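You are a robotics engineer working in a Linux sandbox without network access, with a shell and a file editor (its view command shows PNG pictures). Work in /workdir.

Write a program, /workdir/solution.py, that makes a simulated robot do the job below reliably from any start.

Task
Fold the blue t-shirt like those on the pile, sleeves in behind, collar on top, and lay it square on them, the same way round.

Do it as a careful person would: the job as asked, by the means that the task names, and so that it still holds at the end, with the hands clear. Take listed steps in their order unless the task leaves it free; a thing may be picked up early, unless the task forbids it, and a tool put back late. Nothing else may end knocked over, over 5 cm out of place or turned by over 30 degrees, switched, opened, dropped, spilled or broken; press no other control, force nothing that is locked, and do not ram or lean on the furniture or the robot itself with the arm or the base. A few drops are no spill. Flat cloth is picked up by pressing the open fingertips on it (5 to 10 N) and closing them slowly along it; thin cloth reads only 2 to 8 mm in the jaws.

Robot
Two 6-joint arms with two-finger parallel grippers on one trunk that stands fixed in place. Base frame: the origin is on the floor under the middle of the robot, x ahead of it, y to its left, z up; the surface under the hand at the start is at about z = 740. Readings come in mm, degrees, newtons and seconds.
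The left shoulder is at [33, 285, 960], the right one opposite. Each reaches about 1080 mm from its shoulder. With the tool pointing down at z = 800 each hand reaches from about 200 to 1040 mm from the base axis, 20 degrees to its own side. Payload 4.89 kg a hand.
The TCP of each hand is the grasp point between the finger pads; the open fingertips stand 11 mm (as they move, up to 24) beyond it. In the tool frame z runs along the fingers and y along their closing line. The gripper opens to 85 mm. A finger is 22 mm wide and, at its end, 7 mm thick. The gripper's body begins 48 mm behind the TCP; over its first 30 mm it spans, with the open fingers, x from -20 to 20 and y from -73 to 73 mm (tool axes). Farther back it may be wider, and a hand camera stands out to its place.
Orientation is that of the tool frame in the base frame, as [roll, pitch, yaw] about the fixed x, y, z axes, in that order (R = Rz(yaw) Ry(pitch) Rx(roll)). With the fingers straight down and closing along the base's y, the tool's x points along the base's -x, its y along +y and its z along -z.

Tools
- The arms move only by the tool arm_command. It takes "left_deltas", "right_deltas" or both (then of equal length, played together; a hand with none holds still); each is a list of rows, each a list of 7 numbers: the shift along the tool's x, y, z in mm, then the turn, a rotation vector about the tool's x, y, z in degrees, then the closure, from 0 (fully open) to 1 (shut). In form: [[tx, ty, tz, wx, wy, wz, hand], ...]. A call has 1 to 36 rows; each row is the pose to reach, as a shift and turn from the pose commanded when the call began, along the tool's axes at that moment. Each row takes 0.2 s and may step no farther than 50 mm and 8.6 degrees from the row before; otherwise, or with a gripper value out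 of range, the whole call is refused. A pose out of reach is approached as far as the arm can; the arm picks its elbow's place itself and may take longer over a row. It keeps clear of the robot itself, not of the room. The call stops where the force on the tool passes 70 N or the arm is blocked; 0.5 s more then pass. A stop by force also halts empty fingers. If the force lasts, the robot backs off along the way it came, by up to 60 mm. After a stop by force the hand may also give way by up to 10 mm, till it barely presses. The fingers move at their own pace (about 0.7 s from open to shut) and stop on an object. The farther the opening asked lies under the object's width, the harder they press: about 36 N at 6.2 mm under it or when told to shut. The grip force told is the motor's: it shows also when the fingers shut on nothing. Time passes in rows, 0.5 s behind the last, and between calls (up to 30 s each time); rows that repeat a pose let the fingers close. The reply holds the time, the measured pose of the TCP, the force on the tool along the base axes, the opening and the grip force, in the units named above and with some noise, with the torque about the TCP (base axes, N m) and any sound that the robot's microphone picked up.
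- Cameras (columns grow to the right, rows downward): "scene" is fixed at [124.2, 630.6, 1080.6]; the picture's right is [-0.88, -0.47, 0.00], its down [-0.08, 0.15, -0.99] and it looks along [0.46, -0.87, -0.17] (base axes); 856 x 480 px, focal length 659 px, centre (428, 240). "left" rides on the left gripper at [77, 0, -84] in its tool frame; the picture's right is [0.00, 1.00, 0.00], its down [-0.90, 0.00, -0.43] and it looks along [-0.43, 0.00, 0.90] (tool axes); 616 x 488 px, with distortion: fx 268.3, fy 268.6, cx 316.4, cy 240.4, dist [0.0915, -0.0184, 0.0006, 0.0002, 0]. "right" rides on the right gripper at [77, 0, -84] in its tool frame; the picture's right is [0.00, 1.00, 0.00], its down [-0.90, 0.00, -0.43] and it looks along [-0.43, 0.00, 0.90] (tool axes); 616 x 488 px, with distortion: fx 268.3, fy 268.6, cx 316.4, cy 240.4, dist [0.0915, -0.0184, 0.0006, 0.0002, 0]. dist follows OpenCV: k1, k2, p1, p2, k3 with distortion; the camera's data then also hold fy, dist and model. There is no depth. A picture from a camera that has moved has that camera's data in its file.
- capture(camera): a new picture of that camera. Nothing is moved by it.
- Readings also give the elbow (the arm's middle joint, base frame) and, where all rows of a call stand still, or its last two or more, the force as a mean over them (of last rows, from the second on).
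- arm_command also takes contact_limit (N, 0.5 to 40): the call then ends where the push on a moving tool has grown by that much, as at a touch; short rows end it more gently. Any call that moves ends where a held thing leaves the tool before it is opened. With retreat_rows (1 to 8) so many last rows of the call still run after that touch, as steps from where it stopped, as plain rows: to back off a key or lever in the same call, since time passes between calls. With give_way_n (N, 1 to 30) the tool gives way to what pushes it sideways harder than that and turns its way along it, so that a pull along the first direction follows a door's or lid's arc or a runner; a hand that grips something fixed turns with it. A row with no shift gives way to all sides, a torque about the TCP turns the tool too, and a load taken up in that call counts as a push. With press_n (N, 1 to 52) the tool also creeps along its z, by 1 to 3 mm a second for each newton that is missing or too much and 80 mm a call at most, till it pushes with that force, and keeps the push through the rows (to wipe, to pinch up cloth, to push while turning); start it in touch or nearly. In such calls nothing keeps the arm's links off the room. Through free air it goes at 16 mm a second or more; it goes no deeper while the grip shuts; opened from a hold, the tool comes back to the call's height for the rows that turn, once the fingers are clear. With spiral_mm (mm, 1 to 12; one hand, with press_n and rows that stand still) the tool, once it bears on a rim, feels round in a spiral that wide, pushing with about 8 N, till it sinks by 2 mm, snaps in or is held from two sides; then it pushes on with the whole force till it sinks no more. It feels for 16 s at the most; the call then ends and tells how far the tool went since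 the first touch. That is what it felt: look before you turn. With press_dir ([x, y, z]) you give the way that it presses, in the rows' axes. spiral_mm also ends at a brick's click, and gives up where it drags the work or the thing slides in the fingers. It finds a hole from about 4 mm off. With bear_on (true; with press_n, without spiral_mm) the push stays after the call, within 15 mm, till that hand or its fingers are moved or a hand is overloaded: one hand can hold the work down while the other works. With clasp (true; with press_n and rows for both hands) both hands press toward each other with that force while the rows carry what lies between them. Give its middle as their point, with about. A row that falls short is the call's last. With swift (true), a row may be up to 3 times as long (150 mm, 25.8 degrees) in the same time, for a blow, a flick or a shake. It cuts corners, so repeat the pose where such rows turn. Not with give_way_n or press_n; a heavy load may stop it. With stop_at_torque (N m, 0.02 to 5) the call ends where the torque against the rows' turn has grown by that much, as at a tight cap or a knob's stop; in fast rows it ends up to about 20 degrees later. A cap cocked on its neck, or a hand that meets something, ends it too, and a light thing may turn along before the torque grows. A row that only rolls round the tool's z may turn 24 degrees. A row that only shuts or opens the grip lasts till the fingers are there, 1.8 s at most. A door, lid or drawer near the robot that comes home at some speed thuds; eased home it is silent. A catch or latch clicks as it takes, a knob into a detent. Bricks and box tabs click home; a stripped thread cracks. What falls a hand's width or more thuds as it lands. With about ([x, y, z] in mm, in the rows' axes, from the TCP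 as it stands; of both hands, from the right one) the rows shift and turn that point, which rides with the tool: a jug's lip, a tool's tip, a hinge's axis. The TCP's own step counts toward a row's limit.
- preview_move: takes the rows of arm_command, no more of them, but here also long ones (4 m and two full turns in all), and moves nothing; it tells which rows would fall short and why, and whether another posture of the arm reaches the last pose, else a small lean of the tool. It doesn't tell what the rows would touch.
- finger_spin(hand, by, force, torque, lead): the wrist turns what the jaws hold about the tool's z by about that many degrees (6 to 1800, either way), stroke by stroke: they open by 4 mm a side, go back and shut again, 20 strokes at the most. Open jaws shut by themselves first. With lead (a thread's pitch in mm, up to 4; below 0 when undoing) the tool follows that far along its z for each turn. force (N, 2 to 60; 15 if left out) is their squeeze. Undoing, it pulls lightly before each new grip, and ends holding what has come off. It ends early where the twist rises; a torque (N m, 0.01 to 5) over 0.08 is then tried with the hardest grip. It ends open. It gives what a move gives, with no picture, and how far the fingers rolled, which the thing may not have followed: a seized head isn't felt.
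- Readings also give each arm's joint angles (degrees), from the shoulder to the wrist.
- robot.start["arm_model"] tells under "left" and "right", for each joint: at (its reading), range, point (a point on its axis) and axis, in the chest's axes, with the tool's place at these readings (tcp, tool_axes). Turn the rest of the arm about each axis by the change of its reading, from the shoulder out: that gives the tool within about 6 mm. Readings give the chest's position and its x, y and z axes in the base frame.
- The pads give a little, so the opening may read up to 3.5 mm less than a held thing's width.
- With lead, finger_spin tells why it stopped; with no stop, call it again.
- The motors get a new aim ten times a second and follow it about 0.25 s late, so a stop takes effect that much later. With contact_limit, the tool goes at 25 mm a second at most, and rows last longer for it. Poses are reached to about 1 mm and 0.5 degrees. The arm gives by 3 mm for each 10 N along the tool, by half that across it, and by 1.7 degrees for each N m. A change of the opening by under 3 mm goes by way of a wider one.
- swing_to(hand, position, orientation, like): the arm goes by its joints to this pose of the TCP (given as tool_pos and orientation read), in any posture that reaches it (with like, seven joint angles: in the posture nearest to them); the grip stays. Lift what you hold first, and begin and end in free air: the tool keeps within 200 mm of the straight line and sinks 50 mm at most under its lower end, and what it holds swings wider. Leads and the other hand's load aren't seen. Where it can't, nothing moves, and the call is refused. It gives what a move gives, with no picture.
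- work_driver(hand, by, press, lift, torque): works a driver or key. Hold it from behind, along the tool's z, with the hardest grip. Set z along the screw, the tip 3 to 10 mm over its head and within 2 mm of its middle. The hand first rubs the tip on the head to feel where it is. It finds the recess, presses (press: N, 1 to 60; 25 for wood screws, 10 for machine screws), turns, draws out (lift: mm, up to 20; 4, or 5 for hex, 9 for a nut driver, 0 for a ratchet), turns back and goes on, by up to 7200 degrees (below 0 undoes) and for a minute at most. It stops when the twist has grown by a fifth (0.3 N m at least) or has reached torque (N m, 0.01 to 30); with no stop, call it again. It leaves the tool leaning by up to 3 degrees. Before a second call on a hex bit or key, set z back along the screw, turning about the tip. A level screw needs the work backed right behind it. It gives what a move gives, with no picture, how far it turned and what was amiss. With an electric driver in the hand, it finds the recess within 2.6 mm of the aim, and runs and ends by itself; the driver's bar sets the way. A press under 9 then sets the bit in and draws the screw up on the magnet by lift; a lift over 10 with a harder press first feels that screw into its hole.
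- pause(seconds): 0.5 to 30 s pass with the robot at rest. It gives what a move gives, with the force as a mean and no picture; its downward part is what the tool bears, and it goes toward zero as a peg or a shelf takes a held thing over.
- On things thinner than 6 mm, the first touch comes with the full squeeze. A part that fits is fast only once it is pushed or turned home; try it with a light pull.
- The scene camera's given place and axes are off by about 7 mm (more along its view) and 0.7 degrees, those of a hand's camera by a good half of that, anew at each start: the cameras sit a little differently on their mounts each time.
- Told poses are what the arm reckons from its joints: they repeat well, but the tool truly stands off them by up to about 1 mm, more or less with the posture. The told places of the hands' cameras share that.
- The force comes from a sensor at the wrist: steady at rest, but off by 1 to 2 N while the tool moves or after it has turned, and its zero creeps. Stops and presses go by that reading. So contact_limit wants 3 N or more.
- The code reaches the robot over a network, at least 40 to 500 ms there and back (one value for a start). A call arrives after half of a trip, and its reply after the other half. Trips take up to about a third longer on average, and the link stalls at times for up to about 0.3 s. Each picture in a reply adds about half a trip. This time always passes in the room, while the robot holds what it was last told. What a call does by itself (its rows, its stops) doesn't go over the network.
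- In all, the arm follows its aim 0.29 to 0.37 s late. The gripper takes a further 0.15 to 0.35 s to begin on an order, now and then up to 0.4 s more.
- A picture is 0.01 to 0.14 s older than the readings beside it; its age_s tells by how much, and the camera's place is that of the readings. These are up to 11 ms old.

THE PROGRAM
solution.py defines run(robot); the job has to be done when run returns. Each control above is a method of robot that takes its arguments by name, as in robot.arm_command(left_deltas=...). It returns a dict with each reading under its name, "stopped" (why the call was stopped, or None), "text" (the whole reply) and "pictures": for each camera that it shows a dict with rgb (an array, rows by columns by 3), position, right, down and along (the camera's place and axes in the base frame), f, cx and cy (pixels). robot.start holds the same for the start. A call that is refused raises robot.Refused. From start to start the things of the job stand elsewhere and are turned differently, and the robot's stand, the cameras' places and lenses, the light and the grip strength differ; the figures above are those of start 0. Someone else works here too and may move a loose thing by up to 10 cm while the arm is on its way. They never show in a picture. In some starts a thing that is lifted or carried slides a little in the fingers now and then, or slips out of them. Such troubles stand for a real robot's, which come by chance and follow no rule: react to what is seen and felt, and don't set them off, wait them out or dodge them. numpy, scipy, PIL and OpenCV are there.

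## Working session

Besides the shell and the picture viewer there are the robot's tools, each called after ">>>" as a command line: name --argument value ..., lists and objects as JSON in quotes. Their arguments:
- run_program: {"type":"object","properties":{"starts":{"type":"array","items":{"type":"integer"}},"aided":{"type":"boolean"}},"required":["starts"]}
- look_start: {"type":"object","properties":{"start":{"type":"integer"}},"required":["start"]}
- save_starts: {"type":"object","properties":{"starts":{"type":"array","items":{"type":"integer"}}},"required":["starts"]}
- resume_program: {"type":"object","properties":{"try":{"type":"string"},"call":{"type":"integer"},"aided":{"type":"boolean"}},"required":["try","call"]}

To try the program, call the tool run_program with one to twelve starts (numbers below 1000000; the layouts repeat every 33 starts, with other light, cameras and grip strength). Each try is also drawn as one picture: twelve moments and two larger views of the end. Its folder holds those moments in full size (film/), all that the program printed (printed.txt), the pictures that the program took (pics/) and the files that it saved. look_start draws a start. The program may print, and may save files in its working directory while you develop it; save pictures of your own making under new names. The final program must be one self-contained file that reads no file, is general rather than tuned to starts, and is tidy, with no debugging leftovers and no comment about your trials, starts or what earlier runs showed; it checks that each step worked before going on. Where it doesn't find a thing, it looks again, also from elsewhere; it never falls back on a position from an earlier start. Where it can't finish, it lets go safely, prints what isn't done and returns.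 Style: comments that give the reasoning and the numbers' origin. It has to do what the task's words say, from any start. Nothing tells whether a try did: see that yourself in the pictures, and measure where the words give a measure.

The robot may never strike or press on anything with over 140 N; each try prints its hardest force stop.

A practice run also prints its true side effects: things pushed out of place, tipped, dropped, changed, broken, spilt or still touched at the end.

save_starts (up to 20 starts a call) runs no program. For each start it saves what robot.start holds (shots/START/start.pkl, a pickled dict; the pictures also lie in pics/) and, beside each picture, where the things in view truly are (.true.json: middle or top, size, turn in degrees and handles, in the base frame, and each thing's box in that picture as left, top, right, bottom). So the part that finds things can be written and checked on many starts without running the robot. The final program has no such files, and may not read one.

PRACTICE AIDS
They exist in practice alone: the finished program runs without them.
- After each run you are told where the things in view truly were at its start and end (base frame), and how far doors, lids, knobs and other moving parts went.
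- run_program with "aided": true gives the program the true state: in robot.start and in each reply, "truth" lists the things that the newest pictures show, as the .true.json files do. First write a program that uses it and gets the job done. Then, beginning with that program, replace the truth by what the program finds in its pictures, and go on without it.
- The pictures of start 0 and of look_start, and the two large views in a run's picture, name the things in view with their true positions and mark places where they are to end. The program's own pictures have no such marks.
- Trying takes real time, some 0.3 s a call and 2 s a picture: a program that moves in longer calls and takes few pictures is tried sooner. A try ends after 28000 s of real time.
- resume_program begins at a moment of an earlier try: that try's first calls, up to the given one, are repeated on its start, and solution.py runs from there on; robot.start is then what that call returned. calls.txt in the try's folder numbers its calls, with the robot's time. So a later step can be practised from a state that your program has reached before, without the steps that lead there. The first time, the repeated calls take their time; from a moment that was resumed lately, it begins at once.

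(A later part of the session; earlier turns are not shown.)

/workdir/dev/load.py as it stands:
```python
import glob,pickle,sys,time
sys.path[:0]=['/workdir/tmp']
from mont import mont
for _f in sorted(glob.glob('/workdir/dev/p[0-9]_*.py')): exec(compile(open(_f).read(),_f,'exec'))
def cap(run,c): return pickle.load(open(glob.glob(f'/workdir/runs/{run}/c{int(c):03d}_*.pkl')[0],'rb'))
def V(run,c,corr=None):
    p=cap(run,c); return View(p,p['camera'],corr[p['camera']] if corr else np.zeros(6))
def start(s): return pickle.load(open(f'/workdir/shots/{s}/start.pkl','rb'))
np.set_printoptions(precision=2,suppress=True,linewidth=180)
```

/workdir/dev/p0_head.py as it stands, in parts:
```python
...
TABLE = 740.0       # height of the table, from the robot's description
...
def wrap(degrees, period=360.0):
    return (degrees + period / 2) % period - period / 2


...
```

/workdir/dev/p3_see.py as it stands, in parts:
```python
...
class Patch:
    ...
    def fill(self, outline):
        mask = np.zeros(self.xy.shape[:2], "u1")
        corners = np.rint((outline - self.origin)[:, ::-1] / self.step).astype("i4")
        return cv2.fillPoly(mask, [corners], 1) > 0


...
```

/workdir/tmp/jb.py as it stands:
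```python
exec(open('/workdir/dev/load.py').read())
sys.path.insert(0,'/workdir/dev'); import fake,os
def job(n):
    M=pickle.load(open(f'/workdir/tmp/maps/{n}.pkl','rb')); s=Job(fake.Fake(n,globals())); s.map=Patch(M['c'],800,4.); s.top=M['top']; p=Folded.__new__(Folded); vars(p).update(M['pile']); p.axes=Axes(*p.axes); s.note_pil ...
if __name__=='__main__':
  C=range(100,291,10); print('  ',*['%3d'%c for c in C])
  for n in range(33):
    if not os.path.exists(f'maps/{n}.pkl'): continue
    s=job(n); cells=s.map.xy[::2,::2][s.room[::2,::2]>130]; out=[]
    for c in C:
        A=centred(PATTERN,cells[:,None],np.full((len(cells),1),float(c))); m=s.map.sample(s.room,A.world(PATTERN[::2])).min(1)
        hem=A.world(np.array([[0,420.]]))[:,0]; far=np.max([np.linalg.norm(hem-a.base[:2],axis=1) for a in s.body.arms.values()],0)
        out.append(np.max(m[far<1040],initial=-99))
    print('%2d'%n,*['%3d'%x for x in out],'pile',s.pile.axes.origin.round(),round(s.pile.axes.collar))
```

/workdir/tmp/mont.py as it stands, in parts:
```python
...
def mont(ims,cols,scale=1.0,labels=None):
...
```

View /workdir/tmp/a.png

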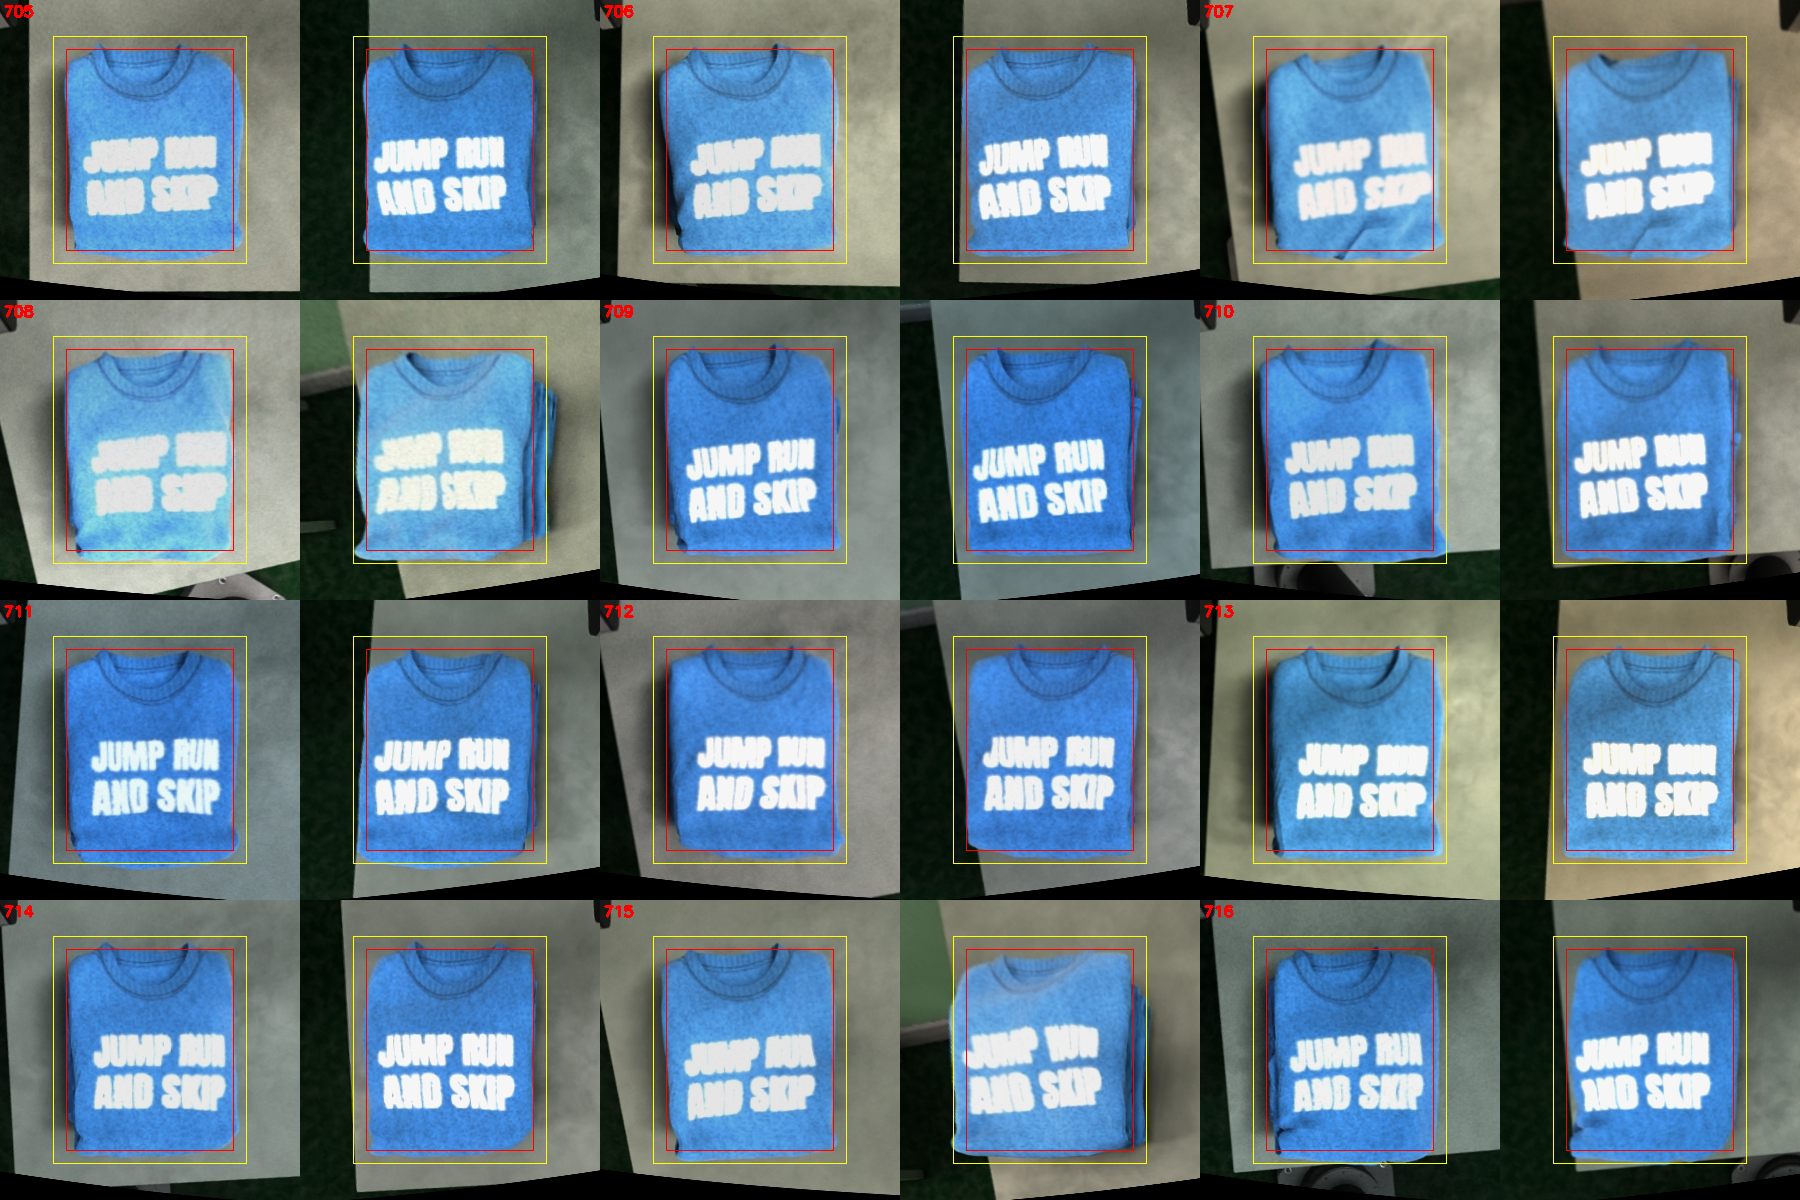

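```bash
cd /workdir/tmp; cat > m29.py <<'EOF'
from jb import *
ims=[]
for n in (29,10,2,31):
    s=job(n); im=np.zeros(s.top.shape+(3,),'u1'); im[s.top]=(170,170,170); im[s.body.ground(s.map.xy,0)>TABLE]=(60,60,160)
    d=np.linalg.norm(s.map.xy[...,None,:]-s.body.shoulders[:,:2],axis=-1)
    for k,c in ((0,(0,255,0)),(1,(0,255,255))):
        im[abs(d[...,k]-1060)<2.5]=c; im[abs(d[...,k]-920)<1.5]=c
    im[(abs(wrap(s.map.xy,200))<2).any(-1)]//=2
    M=pickle.load(open(f'/workdir/tmp/maps/{n}.pkl','rb')); im[s.map.fill(M['heap'])]=(255,120,0)
    print(n,s.map.xy[0,0],s.map.xy[0,-1],s.map.xy[-1,0],s.pile.axes.origin,s.pile.axes.collar)
    ims.append(im)
cv2.imwrite('a.png',cv2.resize(mont(ims,2,1,['29','10','2','31']),None,fx=1.5,fy=1.5))
EOF
rm -f a.png; python3 m29.py
```

```text
29 [ -48.74 -421.  ] [ -48.74 1175.  ] [1547.26 -421.  ] [613.48 473.69] 49.90234467028779
10 [-100.68 -795.1 ] [-100.68  800.9 ] [1495.32 -795.1 ] [572.23 134.32] 29.198067915542424
2 [ -79.2  -977.64] [-79.2  618.36] [1516.8  -977.64] [604.77 -46.44] 40.74159325269778
31 [  15.84 -690.35] [ 15.84 905.65] [1611.84 -690.35] [849.33 276.04] -6.369791715390647
```

View /workdir/tmp/a.png

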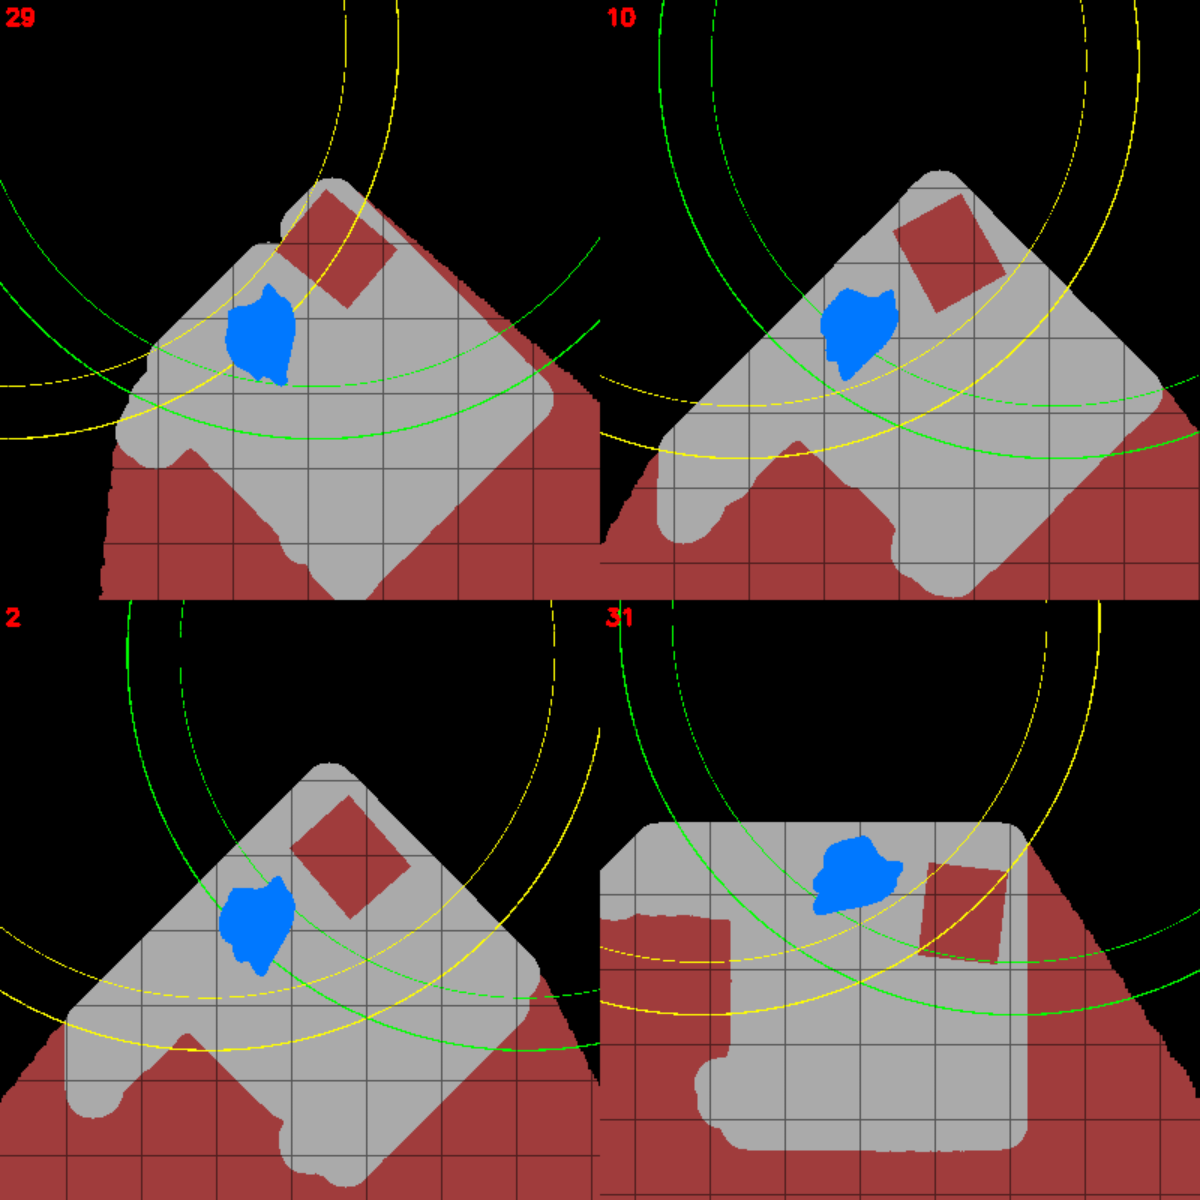

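```bash
cd /workdir/tmp; cat looks.py; rm -f a.png; timeout 500 python3 looks.py a.png 200 10 044_start713 044_start715 044_start716 | cut -c1-200
```

```text
"""looks.py out px cols run_startN [from to]: every look of a tidy run, from above"""
exec(open('/workdir/tmp/fin.py').read().split("if __name__")[0])
px,cols,r=int(sys.argv[2]),int(sys.argv[3]),sys.argv[4]; corr=cal(r); F=pics(r); t=true_pile(int(r.split('start')[1])); ims=[];L=[]
lo,hi=map(int,sys.argv[5:7]) if len(sys.argv)>5 else (0,999)
for a,b in zip(F[12::2],F[13::2]):
    k=int(os.path.basename(a)[:3])
    if not lo<=k<=hi: continue
    v=[P(a,corr),P(b,corr)]; c=[]
    for w in v:
        ray=w.axes@unit([0,-.28,1]); c.append((w.position+ray*(740-w.position[2])/ray[2])[:2])
    c=np.mean(c,0); pile=np.linalg.norm(c-t['centre'][:2])<60
    if pile and L and L[-1].endswith('p') and k-int(L[-1][:-1])<6: continue
    half=190 if pile else 330; im=v[1].from_above(Patch(c,half,2*half/px),60 if pile else 6)[0][:px,:px]; g=np.percentile(im[...,2],92); ims.append((np.clip(im/g,0,1.05)**1.8*228).astype('u1')[::-1,::-1,::-1].copy()); L.append(str(k)+'p'*int(pile))
cv2.imwrite(sys.argv[1],mont(ims,cols,1,L))Traceback (most recent call last):
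  File "/workdir/tmp/looks.py", line 4, in <module>
    lo,hi=map(int,sys.argv[5:7]) if len(sys.argv)>5 else (0,999)
    ^^^^^
ValueError: invalid literal for int() with base 10: '044_start715'
```

View /workdir/tmp/a.png

```text
The path /workdir/tmp/a.png does not exist. Please provide a valid path.
```

```bash
cd /workdir/tmp; for n in 713 715 716; do python3 looks.py l$n.png 190 10 044_start$n; done; python3 -c "
import cv2,numpy as np
cv2.imwrite('a.png',np.vstack([cv2.imread(f'l{n}.png') for n in (713,715,716)]))"
```

```text
(no output)
```

View /workdir/tmp/a.png

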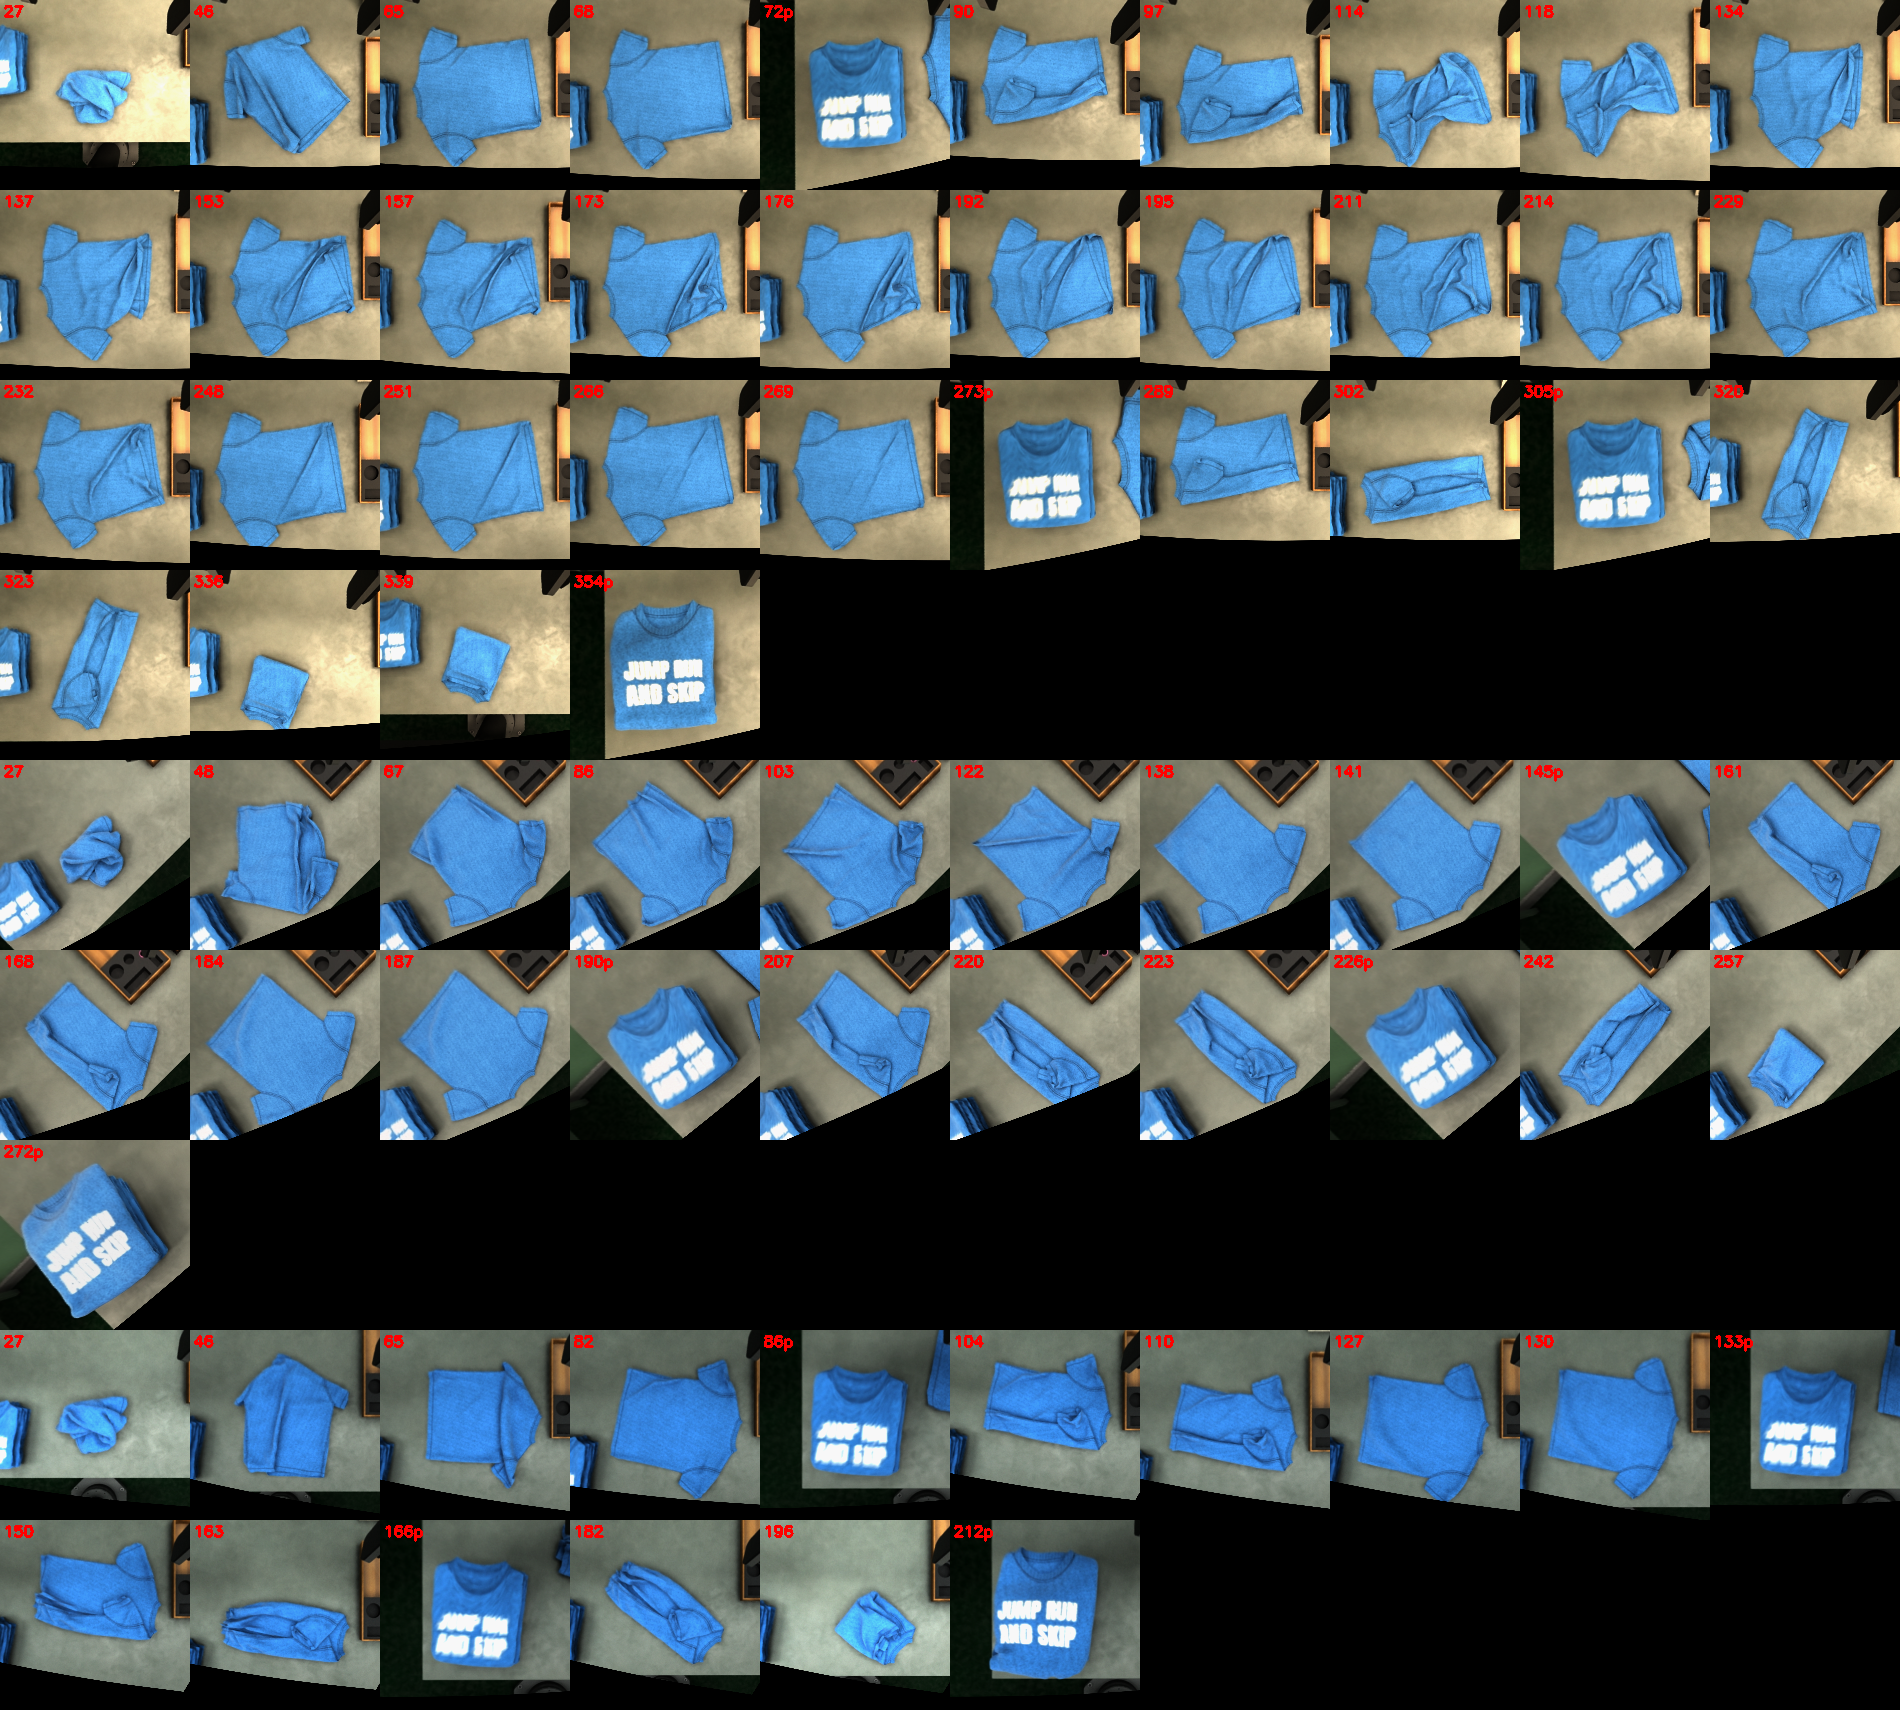

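>>> run_program --starts '[717,718,719,720,721,722,723,724,725,726,727,728]'

```text
start 717: the program ran to its end; ended at 306 s after 137 calls; force stops 0; side effects: none; picture: runs/045_start717/film.png
truly, at the start (base frame, mm): blue t-shirt middle [473.0, -185.0, 766.0], its own corners (two of the hem, then the upper outer ends) [[492.0, -185.0, 741.0], [441.0, -142.0, 741.0], [409.0, -115.0, 745.0], [559.0, -233.0, 741.0]], the middle of its top edge [435.0, -76.0, 741.0], 24% lying open; folded blue t-shirt middle [538.0, 64.0, 792.0], turned -72.0 degrees; folded blue t-shirt middle [544.0, 58.0, 771.0], turned -71.0 degrees; touch-up case middle [685.0, -645.0, 755.0], turned -90.0 degrees; shoe brush middle [575.0, -795.0, 757.0], turned 2.0 degrees; cream jar middle [685.0, -802.0, 758.0], turned -90.0 degrees
truly, at the end (base frame, mm): blue t-shirt middle [523.0, 62.0, 816.0], its own corners (two of the hem, then the upper outer ends) [[561.0, 188.0, 806.0], [608.0, 54.0, 811.0], [551.0, 106.0, 815.0], [560.0, 48.0, 829.0]], the middle of its top edge [640.0, 108.0, 804.0], 30% lying open; folded blue t-shirt middle [538.0, 64.0, 792.0], turned -72.0 degrees; folded blue t-shirt middle [544.0, 58.0, 771.0], turned -71.0 degrees; folded blue t-shirt middle [548.0, 68.0, 750.0], turned -74.0 degrees; touch-up case middle [685.0, -645.0, 755.0], turned -90.0 degrees; shoe brush middle [575.0, -795.0, 757.0], turned 2.0 degrees; cream jar middle [685.0, -802.0, 758.0], turned -90.0 degrees
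The shirt lies folded on the pile.

start 718: the program ran to its end; ended at 278 s after 137 calls; force stops 0; side effects: none; picture: runs/045_start718/film.png
truly, at the start (base frame, mm): blue t-shirt middle [437.0, -137.0, 766.0], its own corners (two of the hem, then the upper outer ends) [[456.0, -141.0, 741.0], [415.0, -88.0, 741.0], [388.0, -56.0, 745.0], [513.0, -201.0, 741.0]], the middle of its top edge [421.0, -23.0, 741.0], 24% lying open; folded blue t-shirt middle [519.0, 173.0, 792.0], turned -92.0 degrees; folded blue t-shirt middle [523.0, 166.0, 771.0], turned -91.0 degrees; folded blue t-shirt middle [528.0, 170.0, 750.0], turned -93.0 degrees; touch-up case middle [685.0, -545.0, 755.0], turned -90.0 degrees; shoe brush middle [575.0, -695.0, 757.0], turned 2.0 degrees
truly, at the end (base frame, mm): blue t-shirt middle [501.0, 175.0, 818.0], its own corners (two of the hem, then the upper outer ends) [[584.0, 221.0, 810.0], [549.0, 152.0, 808.0], [532.0, 174.0, 828.0], [545.0, 139.0, 818.0]], the middle of its top edge [632.0, 179.0, 804.0], 29% lying open; folded blue t-shirt middle [519.0, 173.0, 792.0], turned -92.0 degrees; folded blue t-shirt middle [523.0, 166.0, 771.0], turned -91.0 degrees; folded blue t-shirt middle [528.0, 170.0, 750.0], turned -93.0 degrees; touch-up case middle [685.0, -545.0, 755.0], turned -90.0 degrees; shoe brush middle [575.0, -695.0, 757.0], turned 2.0 degrees
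The shirt lies folded on the pile.

start 719: the program ran to its end; ended at 375 s after 157 calls; force stops 0; side effects: none; picture: runs/045_start719/film.png
truly, at the start (base frame, mm): blue t-shirt middle [488.0, -37.0, 766.0], its own corners (two of the hem, then the upper outer ends) [[503.0, -49.0, 741.0], [490.0, 17.0, 741.0], [482.0, 58.0, 745.0], [526.0, -128.0, 741.0]], the middle of its top edge [526.0, 72.0, 741.0], 24% lying open; folded blue t-shirt middle [509.0, 235.0, 792.0], turned -103.0 degrees; folded blue t-shirt middle [510.0, 221.0, 771.0], turned -102.0 degrees; folded blue t-shirt middle [516.0, 228.0, 750.0], turned -105.0 degrees; touch-up case middle [685.0, -495.0, 755.0], turned -90.0 degrees
truly, at the end (base frame, mm): blue t-shirt middle [488.0, 238.0, 817.0], its own corners (two of the hem, then the upper outer ends) [[570.0, 249.0, 807.0], [541.0, 200.0, 809.0], [532.0, 263.0, 831.0], [517.0, 196.0, 815.0]], the middle of its top edge [618.0, 213.0, 804.0], 29% lying open; folded blue t-shirt middle [509.0, 235.0, 792.0], turned -103.0 degrees; folded blue t-shirt middle [510.0, 221.0, 771.0], turned -102.0 degrees; folded blue t-shirt middle [516.0, 228.0, 750.0], turned -105.0 degrees; touch-up case middle [685.0, -495.0, 755.0], turned -90.0 degrees
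The shirt lies folded on the pile.

start 720: the program ran to its end; ended at 372 s after 147 calls; force stops 0; side effects: none; picture: runs/045_start720/film.png
truly, at the start (base frame, mm): blue t-shirt middle [407.0, -183.0, 766.0], its own corners (two of the hem, then the upper outer ends) [[425.0, -188.0, 741.0], [389.0, -132.0, 741.0], [365.0, -97.0, 745.0], [476.0, -254.0, 741.0]], the middle of its top edge [402.0, -68.0, 741.0], 24% lying open; folded blue t-shirt middle [374.0, 161.0, 792.0], turned -88.0 degrees; folded blue t-shirt middle [380.0, 157.0, 771.0], turned -87.0 degrees; touch-up case middle [635.0, -595.0, 755.0], turned -90.0 degrees; folded blue t-shirt middle [384.0, 161.0, 750.0], turned -90.0 degrees; shoe brush middle [525.0, -745.0, 757.0], turned 2.0 degrees; cream jar middle [635.0, -752.0, 758.0], turned -90.0 degrees
truly, at the end (base frame, mm): blue t-shirt middle [358.0, 161.0, 816.0], its own corners (two of the hem, then the upper outer ends) [[426.0, 219.0, 810.0], [436.0, 131.0, 807.0], [408.0, 195.0, 816.0], [391.0, 128.0, 825.0]], the middle of its top edge [487.0, 166.0, 804.0], 30% lying open; folded blue t-shirt middle [374.0, 161.0, 792.0], turned -88.0 degrees; folded blue t-shirt middle [380.0, 157.0, 771.0], turned -87.0 degrees; touch-up case middle [635.0, -595.0, 755.0], turned -90.0 degrees; folded blue t-shirt middle [384.0, 161.0, 750.0], turned -90.0 degrees; shoe brush middle [525.0, -745.0, 757.0], turned 2.0 degrees; cream jar middle [635.0, -752.0, 758.0], turned -90.0 degrees
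The shirt lies folded on the pile.

start 721: the program ran to its end; ended at 283 s after 138 calls; force stops 0; side effects: none; picture: runs/045_start721/film.png
truly, at the start (base frame, mm): blue t-shirt middle [522.0, -182.0, 766.0], its own corners (two of the hem, then the upper outer ends) [[537.0, -193.0, 741.0], [520.0, -129.0, 741.0], [508.0, -88.0, 745.0], [565.0, -271.0, 741.0]], the middle of its top edge [552.0, -72.0, 741.0], 24% lying open; folded blue t-shirt middle [449.0, 132.0, 792.0], turned -92.0 degrees; folded blue t-shirt middle [453.0, 124.0, 771.0], turned -91.0 degrees; folded blue t-shirt middle [458.0, 128.0, 750.0], turned -94.0 degrees; touch-up case middle [735.0, -595.0, 755.0], turned -90.0 degrees
truly, at the end (base frame, mm): blue t-shirt middle [434.0, 129.0, 818.0], its own corners (two of the hem, then the upper outer ends) [[504.0, 199.0, 804.0], [484.0, 108.0, 806.0], [500.0, 166.0, 816.0], [478.0, 93.0, 821.0]], the middle of its top edge [563.0, 117.0, 802.0], 30% lying open; folded blue t-shirt middle [449.0, 132.0, 792.0], turned -92.0 degrees; folded blue t-shirt middle [453.0, 124.0, 771.0], turned -91.0 degrees; folded blue t-shirt middle [458.0, 128.0, 750.0], turned -94.0 degrees; touch-up case middle [735.0, -595.0, 755.0], turned -90.0 degrees
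The shirt lies folded on the pile.

start 722: the program ran to its end; ended at 354 s after 110 calls; force stops 0; side effects: none; picture: runs/045_start722/film.png
truly, at the start (base frame, mm): blue t-shirt middle [849.0, 283.0, 766.0], its own corners (two of the hem, then the upper outer ends) [[861.0, 297.0, 741.0], [796.0, 285.0, 741.0], [754.0, 277.0, 745.0], [941.0, 319.0, 741.0]], the middle of its top edge [741.0, 322.0, 741.0], 24% lying open; folded blue t-shirt middle [615.0, 476.0, 792.0], turned -41.0 degrees; folded blue t-shirt middle [621.0, 478.0, 771.0], turned -40.0 degrees; folded blue t-shirt middle [622.0, 485.0, 750.0], turned -43.0 degrees
truly, at the end (base frame, mm): blue t-shirt middle [1008.0, 451.0, 753.0], its own corners (two of the hem, then the upper outer ends) [[896.0, 669.0, 742.0], [885.0, 544.0, 742.0], [1042.0, 336.0, 745.0], [1007.0, 576.0, 763.0]], the middle of its top edge [1129.0, 348.0, 742.0], 36% lying open; folded blue t-shirt middle [614.0, 476.0, 792.0], turned -40.0 degrees; folded blue t-shirt middle [619.0, 479.0, 771.0], turned -39.0 degrees; folded blue t-shirt middle [620.0, 486.0, 750.0], turned -42.0 degrees
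Setback: the cloth is out of reach.
Setback: the cloth is out of reach.
Setback: the cloth is out of reach.
Setback: the cloth is out of reach.
Setback: the cloth is out of reach.
Not done: the shirt is not folded and stacked.

start 723: the program ran to its end; ended at 329 s after 128 calls; force stops 0; side effects: none; picture: runs/045_start723/film.png
truly, at the start (base frame, mm): blue t-shirt middle [537.0, -164.0, 766.0], its own corners (two of the hem, then the upper outer ends) [[554.0, -173.0, 741.0], [528.0, -111.0, 741.0], [512.0, -72.0, 745.0], [592.0, -246.0, 741.0]], the middle of its top edge [553.0, -50.0, 741.0], 24% lying open; folded blue t-shirt middle [543.0, 168.0, 792.0], turned -89.0 degrees; folded blue t-shirt middle [549.0, 163.0, 771.0], turned -88.0 degrees; folded blue t-shirt middle [552.0, 167.0, 750.0], turned -91.0 degrees; touch-up case middle [735.0, -595.0, 755.0], turned -90.0 degrees
truly, at the end (base frame, mm): blue t-shirt middle [529.0, 170.0, 816.0], its own corners (two of the hem, then the upper outer ends) [[600.0, 216.0, 808.0], [616.0, 153.0, 806.0], [571.0, 220.0, 820.0], [557.0, 139.0, 829.0]], the middle of its top edge [656.0, 174.0, 803.0], 28% lying open; folded blue t-shirt middle [543.0, 168.0, 792.0], turned -89.0 degrees; folded blue t-shirt middle [549.0, 163.0, 771.0], turned -88.0 degrees; folded blue t-shirt middle [552.0, 167.0, 750.0], turned -91.0 degrees; touch-up case middle [735.0, -595.0, 755.0], turned -90.0 degrees
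The shirt lies folded on the pile.

start 724: the program ran to its end; ended at 478 s after 197 calls; force stops 0; side effects: none; picture: runs/045_start724/film.png
truly, at the start (base frame, mm): blue t-shirt middle [756.0, -18.0, 766.0], its own corners (two of the hem, then the upper outer ends) [[774.0, -25.0, 741.0], [741.0, 33.0, 741.0], [719.0, 69.0, 745.0], [820.0, -93.0, 741.0]], the middle of its top edge [758.0, 97.0, 741.0], 24% lying open; folded blue t-shirt middle [851.0, 276.0, 792.0], turned -97.0 degrees; folded blue t-shirt middle [854.0, 264.0, 771.0], turned -96.0 degrees; folded blue t-shirt middle [860.0, 267.0, 750.0], turned -99.0 degrees
truly, at the end (base frame, mm): blue t-shirt middle [842.0, 278.0, 816.0], its own corners (two of the hem, then the upper outer ends) [[911.0, 315.0, 810.0], [904.0, 199.0, 816.0], [864.0, 297.0, 813.0], [893.0, 246.0, 820.0]], the middle of its top edge [970.0, 257.0, 797.0], 30% lying open; folded blue t-shirt middle [851.0, 276.0, 792.0], turned -97.0 degrees; folded blue t-shirt middle [854.0, 264.0, 771.0], turned -96.0 degrees; folded blue t-shirt middle [860.0, 267.0, 750.0], turned -99.0 degrees
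The shirt lies folded on the pile.

start 725: the program ran to its end; ended at 322 s after 143 calls; force stops 0; side effects: none; picture: runs/045_start725/film.png
truly, at the start (base frame, mm): blue t-shirt middle [621.0, -78.0, 766.0], its own corners (two of the hem, then the upper outer ends) [[640.0, -82.0, 741.0], [599.0, -29.0, 741.0], [573.0, 4.0, 745.0], [695.0, -143.0, 741.0]], the middle of its top edge [607.0, 36.0, 741.0], 24% lying open; folded blue t-shirt middle [618.0, 242.0, 792.0], turned -99.0 degrees; folded blue t-shirt middle [620.0, 228.0, 771.0], turned -98.0 degrees; folded blue t-shirt middle [626.0, 233.0, 750.0], turned -101.0 degrees; touch-up case middle [835.0, -495.0, 755.0], turned -90.0 degrees; shoe brush middle [725.0, -645.0, 757.0], turned 2.0 degrees
truly, at the end (base frame, mm): blue t-shirt middle [607.0, 240.0, 816.0], its own corners (two of the hem, then the upper outer ends) [[684.0, 269.0, 807.0], [665.0, 161.0, 811.0], [658.0, 260.0, 816.0], [654.0, 201.0, 827.0]], the middle of its top edge [726.0, 210.0, 804.0], 30% lying open; folded blue t-shirt middle [618.0, 242.0, 792.0], turned -99.0 degrees; folded blue t-shirt middle [620.0, 228.0, 771.0], turned -98.0 degrees; folded blue t-shirt middle [626.0, 233.0, 750.0], turned -101.0 degrees; touch-up case middle [835.0, -495.0, 755.0], turned -90.0 degrees; shoe brush middle [725.0, -645.0, 757.0], turned 2.0 degrees
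The shirt lies folded on the pile.

start 726: the program ran to its end; ended at 392 s after 171 calls; force stops 0; side effects: none; picture: runs/045_start726/film.png
truly, at the start (base frame, mm): blue t-shirt middle [524.0, -29.0, 766.0], its own corners (two of the hem, then the upper outer ends) [[538.0, -41.0, 741.0], [527.0, 25.0, 741.0], [520.0, 66.0, 745.0], [559.0, -121.0, 741.0]], the middle of its top edge [565.0, 79.0, 741.0], 24% lying open; folded blue t-shirt middle [499.0, 308.0, 792.0], turned -93.0 degrees; folded blue t-shirt middle [503.0, 299.0, 771.0], turned -92.0 degrees; folded blue t-shirt middle [508.0, 303.0, 750.0], turned -95.0 degrees
truly, at the end (base frame, mm): blue t-shirt middle [486.0, 306.0, 816.0], its own corners (two of the hem, then the upper outer ends) [[565.0, 337.0, 812.0], [555.0, 263.0, 811.0], [544.0, 347.0, 815.0], [526.0, 268.0, 821.0]], the middle of its top edge [611.0, 316.0, 804.0], 29% lying open; folded blue t-shirt middle [499.0, 308.0, 792.0], turned -93.0 degrees; folded blue t-shirt middle [503.0, 299.0, 771.0], turned -92.0 degrees; folded blue t-shirt middle [508.0, 303.0, 750.0], turned -95.0 degrees
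The shirt lies folded on the pile.

start 727: the program ran to its end; ended at 310 s after 132 calls; force stops 0; side effects: none; picture: runs/045_start727/film.png
truly, at the start (base frame, mm): blue t-shirt middle [464.0, -84.0, 766.0], its own corners (two of the hem, then the upper outer ends) [[480.0, -95.0, 741.0], [461.0, -31.0, 741.0], [447.0, 9.0, 745.0], [511.0, -171.0, 741.0]], the middle of its top edge [490.0, 28.0, 741.0], 24% lying open; touch-up case middle [685.0, -495.0, 755.0], turned -90.0 degrees; folded blue t-shirt middle [423.0, 244.0, 792.0], turned -101.0 degrees; folded blue t-shirt middle [425.0, 229.0, 771.0], turned -100.0 degrees; folded blue t-shirt middle [431.0, 236.0, 750.0], turned -103.0 degrees; cream jar middle [685.0, -652.0, 758.0], turned -90.0 degrees; shoe brush middle [575.0, -645.0, 757.0], turned 2.0 degrees
truly, at the end (base frame, mm): blue t-shirt middle [406.0, 250.0, 815.0], its own corners (two of the hem, then the upper outer ends) [[494.0, 280.0, 812.0], [474.0, 197.0, 820.0], [473.0, 245.0, 808.0], [443.0, 218.0, 815.0]], the middle of its top edge [521.0, 236.0, 804.0], 29% lying open; touch-up case middle [685.0, -495.0, 755.0], turned -90.0 degrees; folded blue t-shirt middle [423.0, 244.0, 792.0], turned -101.0 degrees; folded blue t-shirt middle [425.0, 229.0, 771.0], turned -100.0 degrees; folded blue t-shirt middle [431.0, 236.0, 750.0], turned -103.0 degrees
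The shirt lies folded on the pile.

start 728: the program ran to its end; ended at 1706 s after 555 calls; force stops 0; side effects: none; picture: runs/045_start728/film.png
truly, at the start (base frame, mm): blue t-shirt middle [785.0, -289.0, 766.0], its own corners (two of the hem, then the upper outer ends) [[801.0, -279.0, 741.0], [735.0, -269.0, 741.0], [693.0, -264.0, 745.0], [884.0, -284.0, 741.0]], the middle of its top edge [696.0, -217.0, 741.0], 24% lying open; folded blue t-shirt middle [607.0, -45.0, 792.0], turned -50.0 degrees; folded blue t-shirt middle [616.0, -51.0, 771.0], turned -49.0 degrees; folded blue t-shirt middle [618.0, -44.0, 750.0], turned -52.0 degrees
truly, at the end (base frame, mm): blue t-shirt middle [604.0, -53.0, 817.0], its own corners (two of the hem, then the upper outer ends) [[638.0, 20.0, 814.0], [711.0, -80.0, 802.0], [672.0, -26.0, 809.0], [630.0, -10.0, 811.0]], the middle of its top edge [688.0, 31.0, 804.0], 31% lying open; folded blue t-shirt middle [607.0, -46.0, 792.0], turned -50.0 degrees; folded blue t-shirt middle [616.0, -51.0, 771.0], turned -49.0 degrees; folded blue t-shirt middle [618.0, -44.0, 750.0], turned -52.0 degrees
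Setback: cloth sticks out by over 15 mm.
Setback: the cloth is out of reach.
Setback: the cloth is out of reach.
Not done: cloth sticks out by over 15 mm.
```

```bash
cd /workdir/tmp; rm -f a.png; python3 fin.py a.png 300 6 0,1 045_start{717..721} 045_start{723..728}; python3 looks.py b.png 190 10 045_start728
```

```text
717 size [196. 227.] edges off [10. -2. -5.  6.] ang 2.1 h 88
718 size [184. 236.] edges off [-2.  1. -2.  8.] ang 2.4 h 94
719 size [178. 232.] edges off [ -7.  -3. -10.  12.] ang 0.2 h 94
720 size [186. 234.] edges off [-0. -2. -4.  9.] ang 0.8 h 91
721 size [179. 231.] edges off [-7. -2. -6. 11.] ang -1.5 h 97
723 size [181. 228.] edges off [-1. -8. -3.  4.] ang 1.2 h 88
724 size [192. 226.] edges off [ 5.  2. -5.  1.] ang 3.4 h 88
725 size [193. 220.] edges off [ -1.   5. -10.   3.] ang -1.2 h 91
726 size [196. 230.] edges off [ 4.  3. -3.  4.] ang 3.3 h 88
727 size [202. 224.] edges off [ 11.   2. -11.   9.] ang 3.1 h 88
728 size [202. 216.] edges off [ -0.  13. -12.  -2.] ang 1.4 h 94
```

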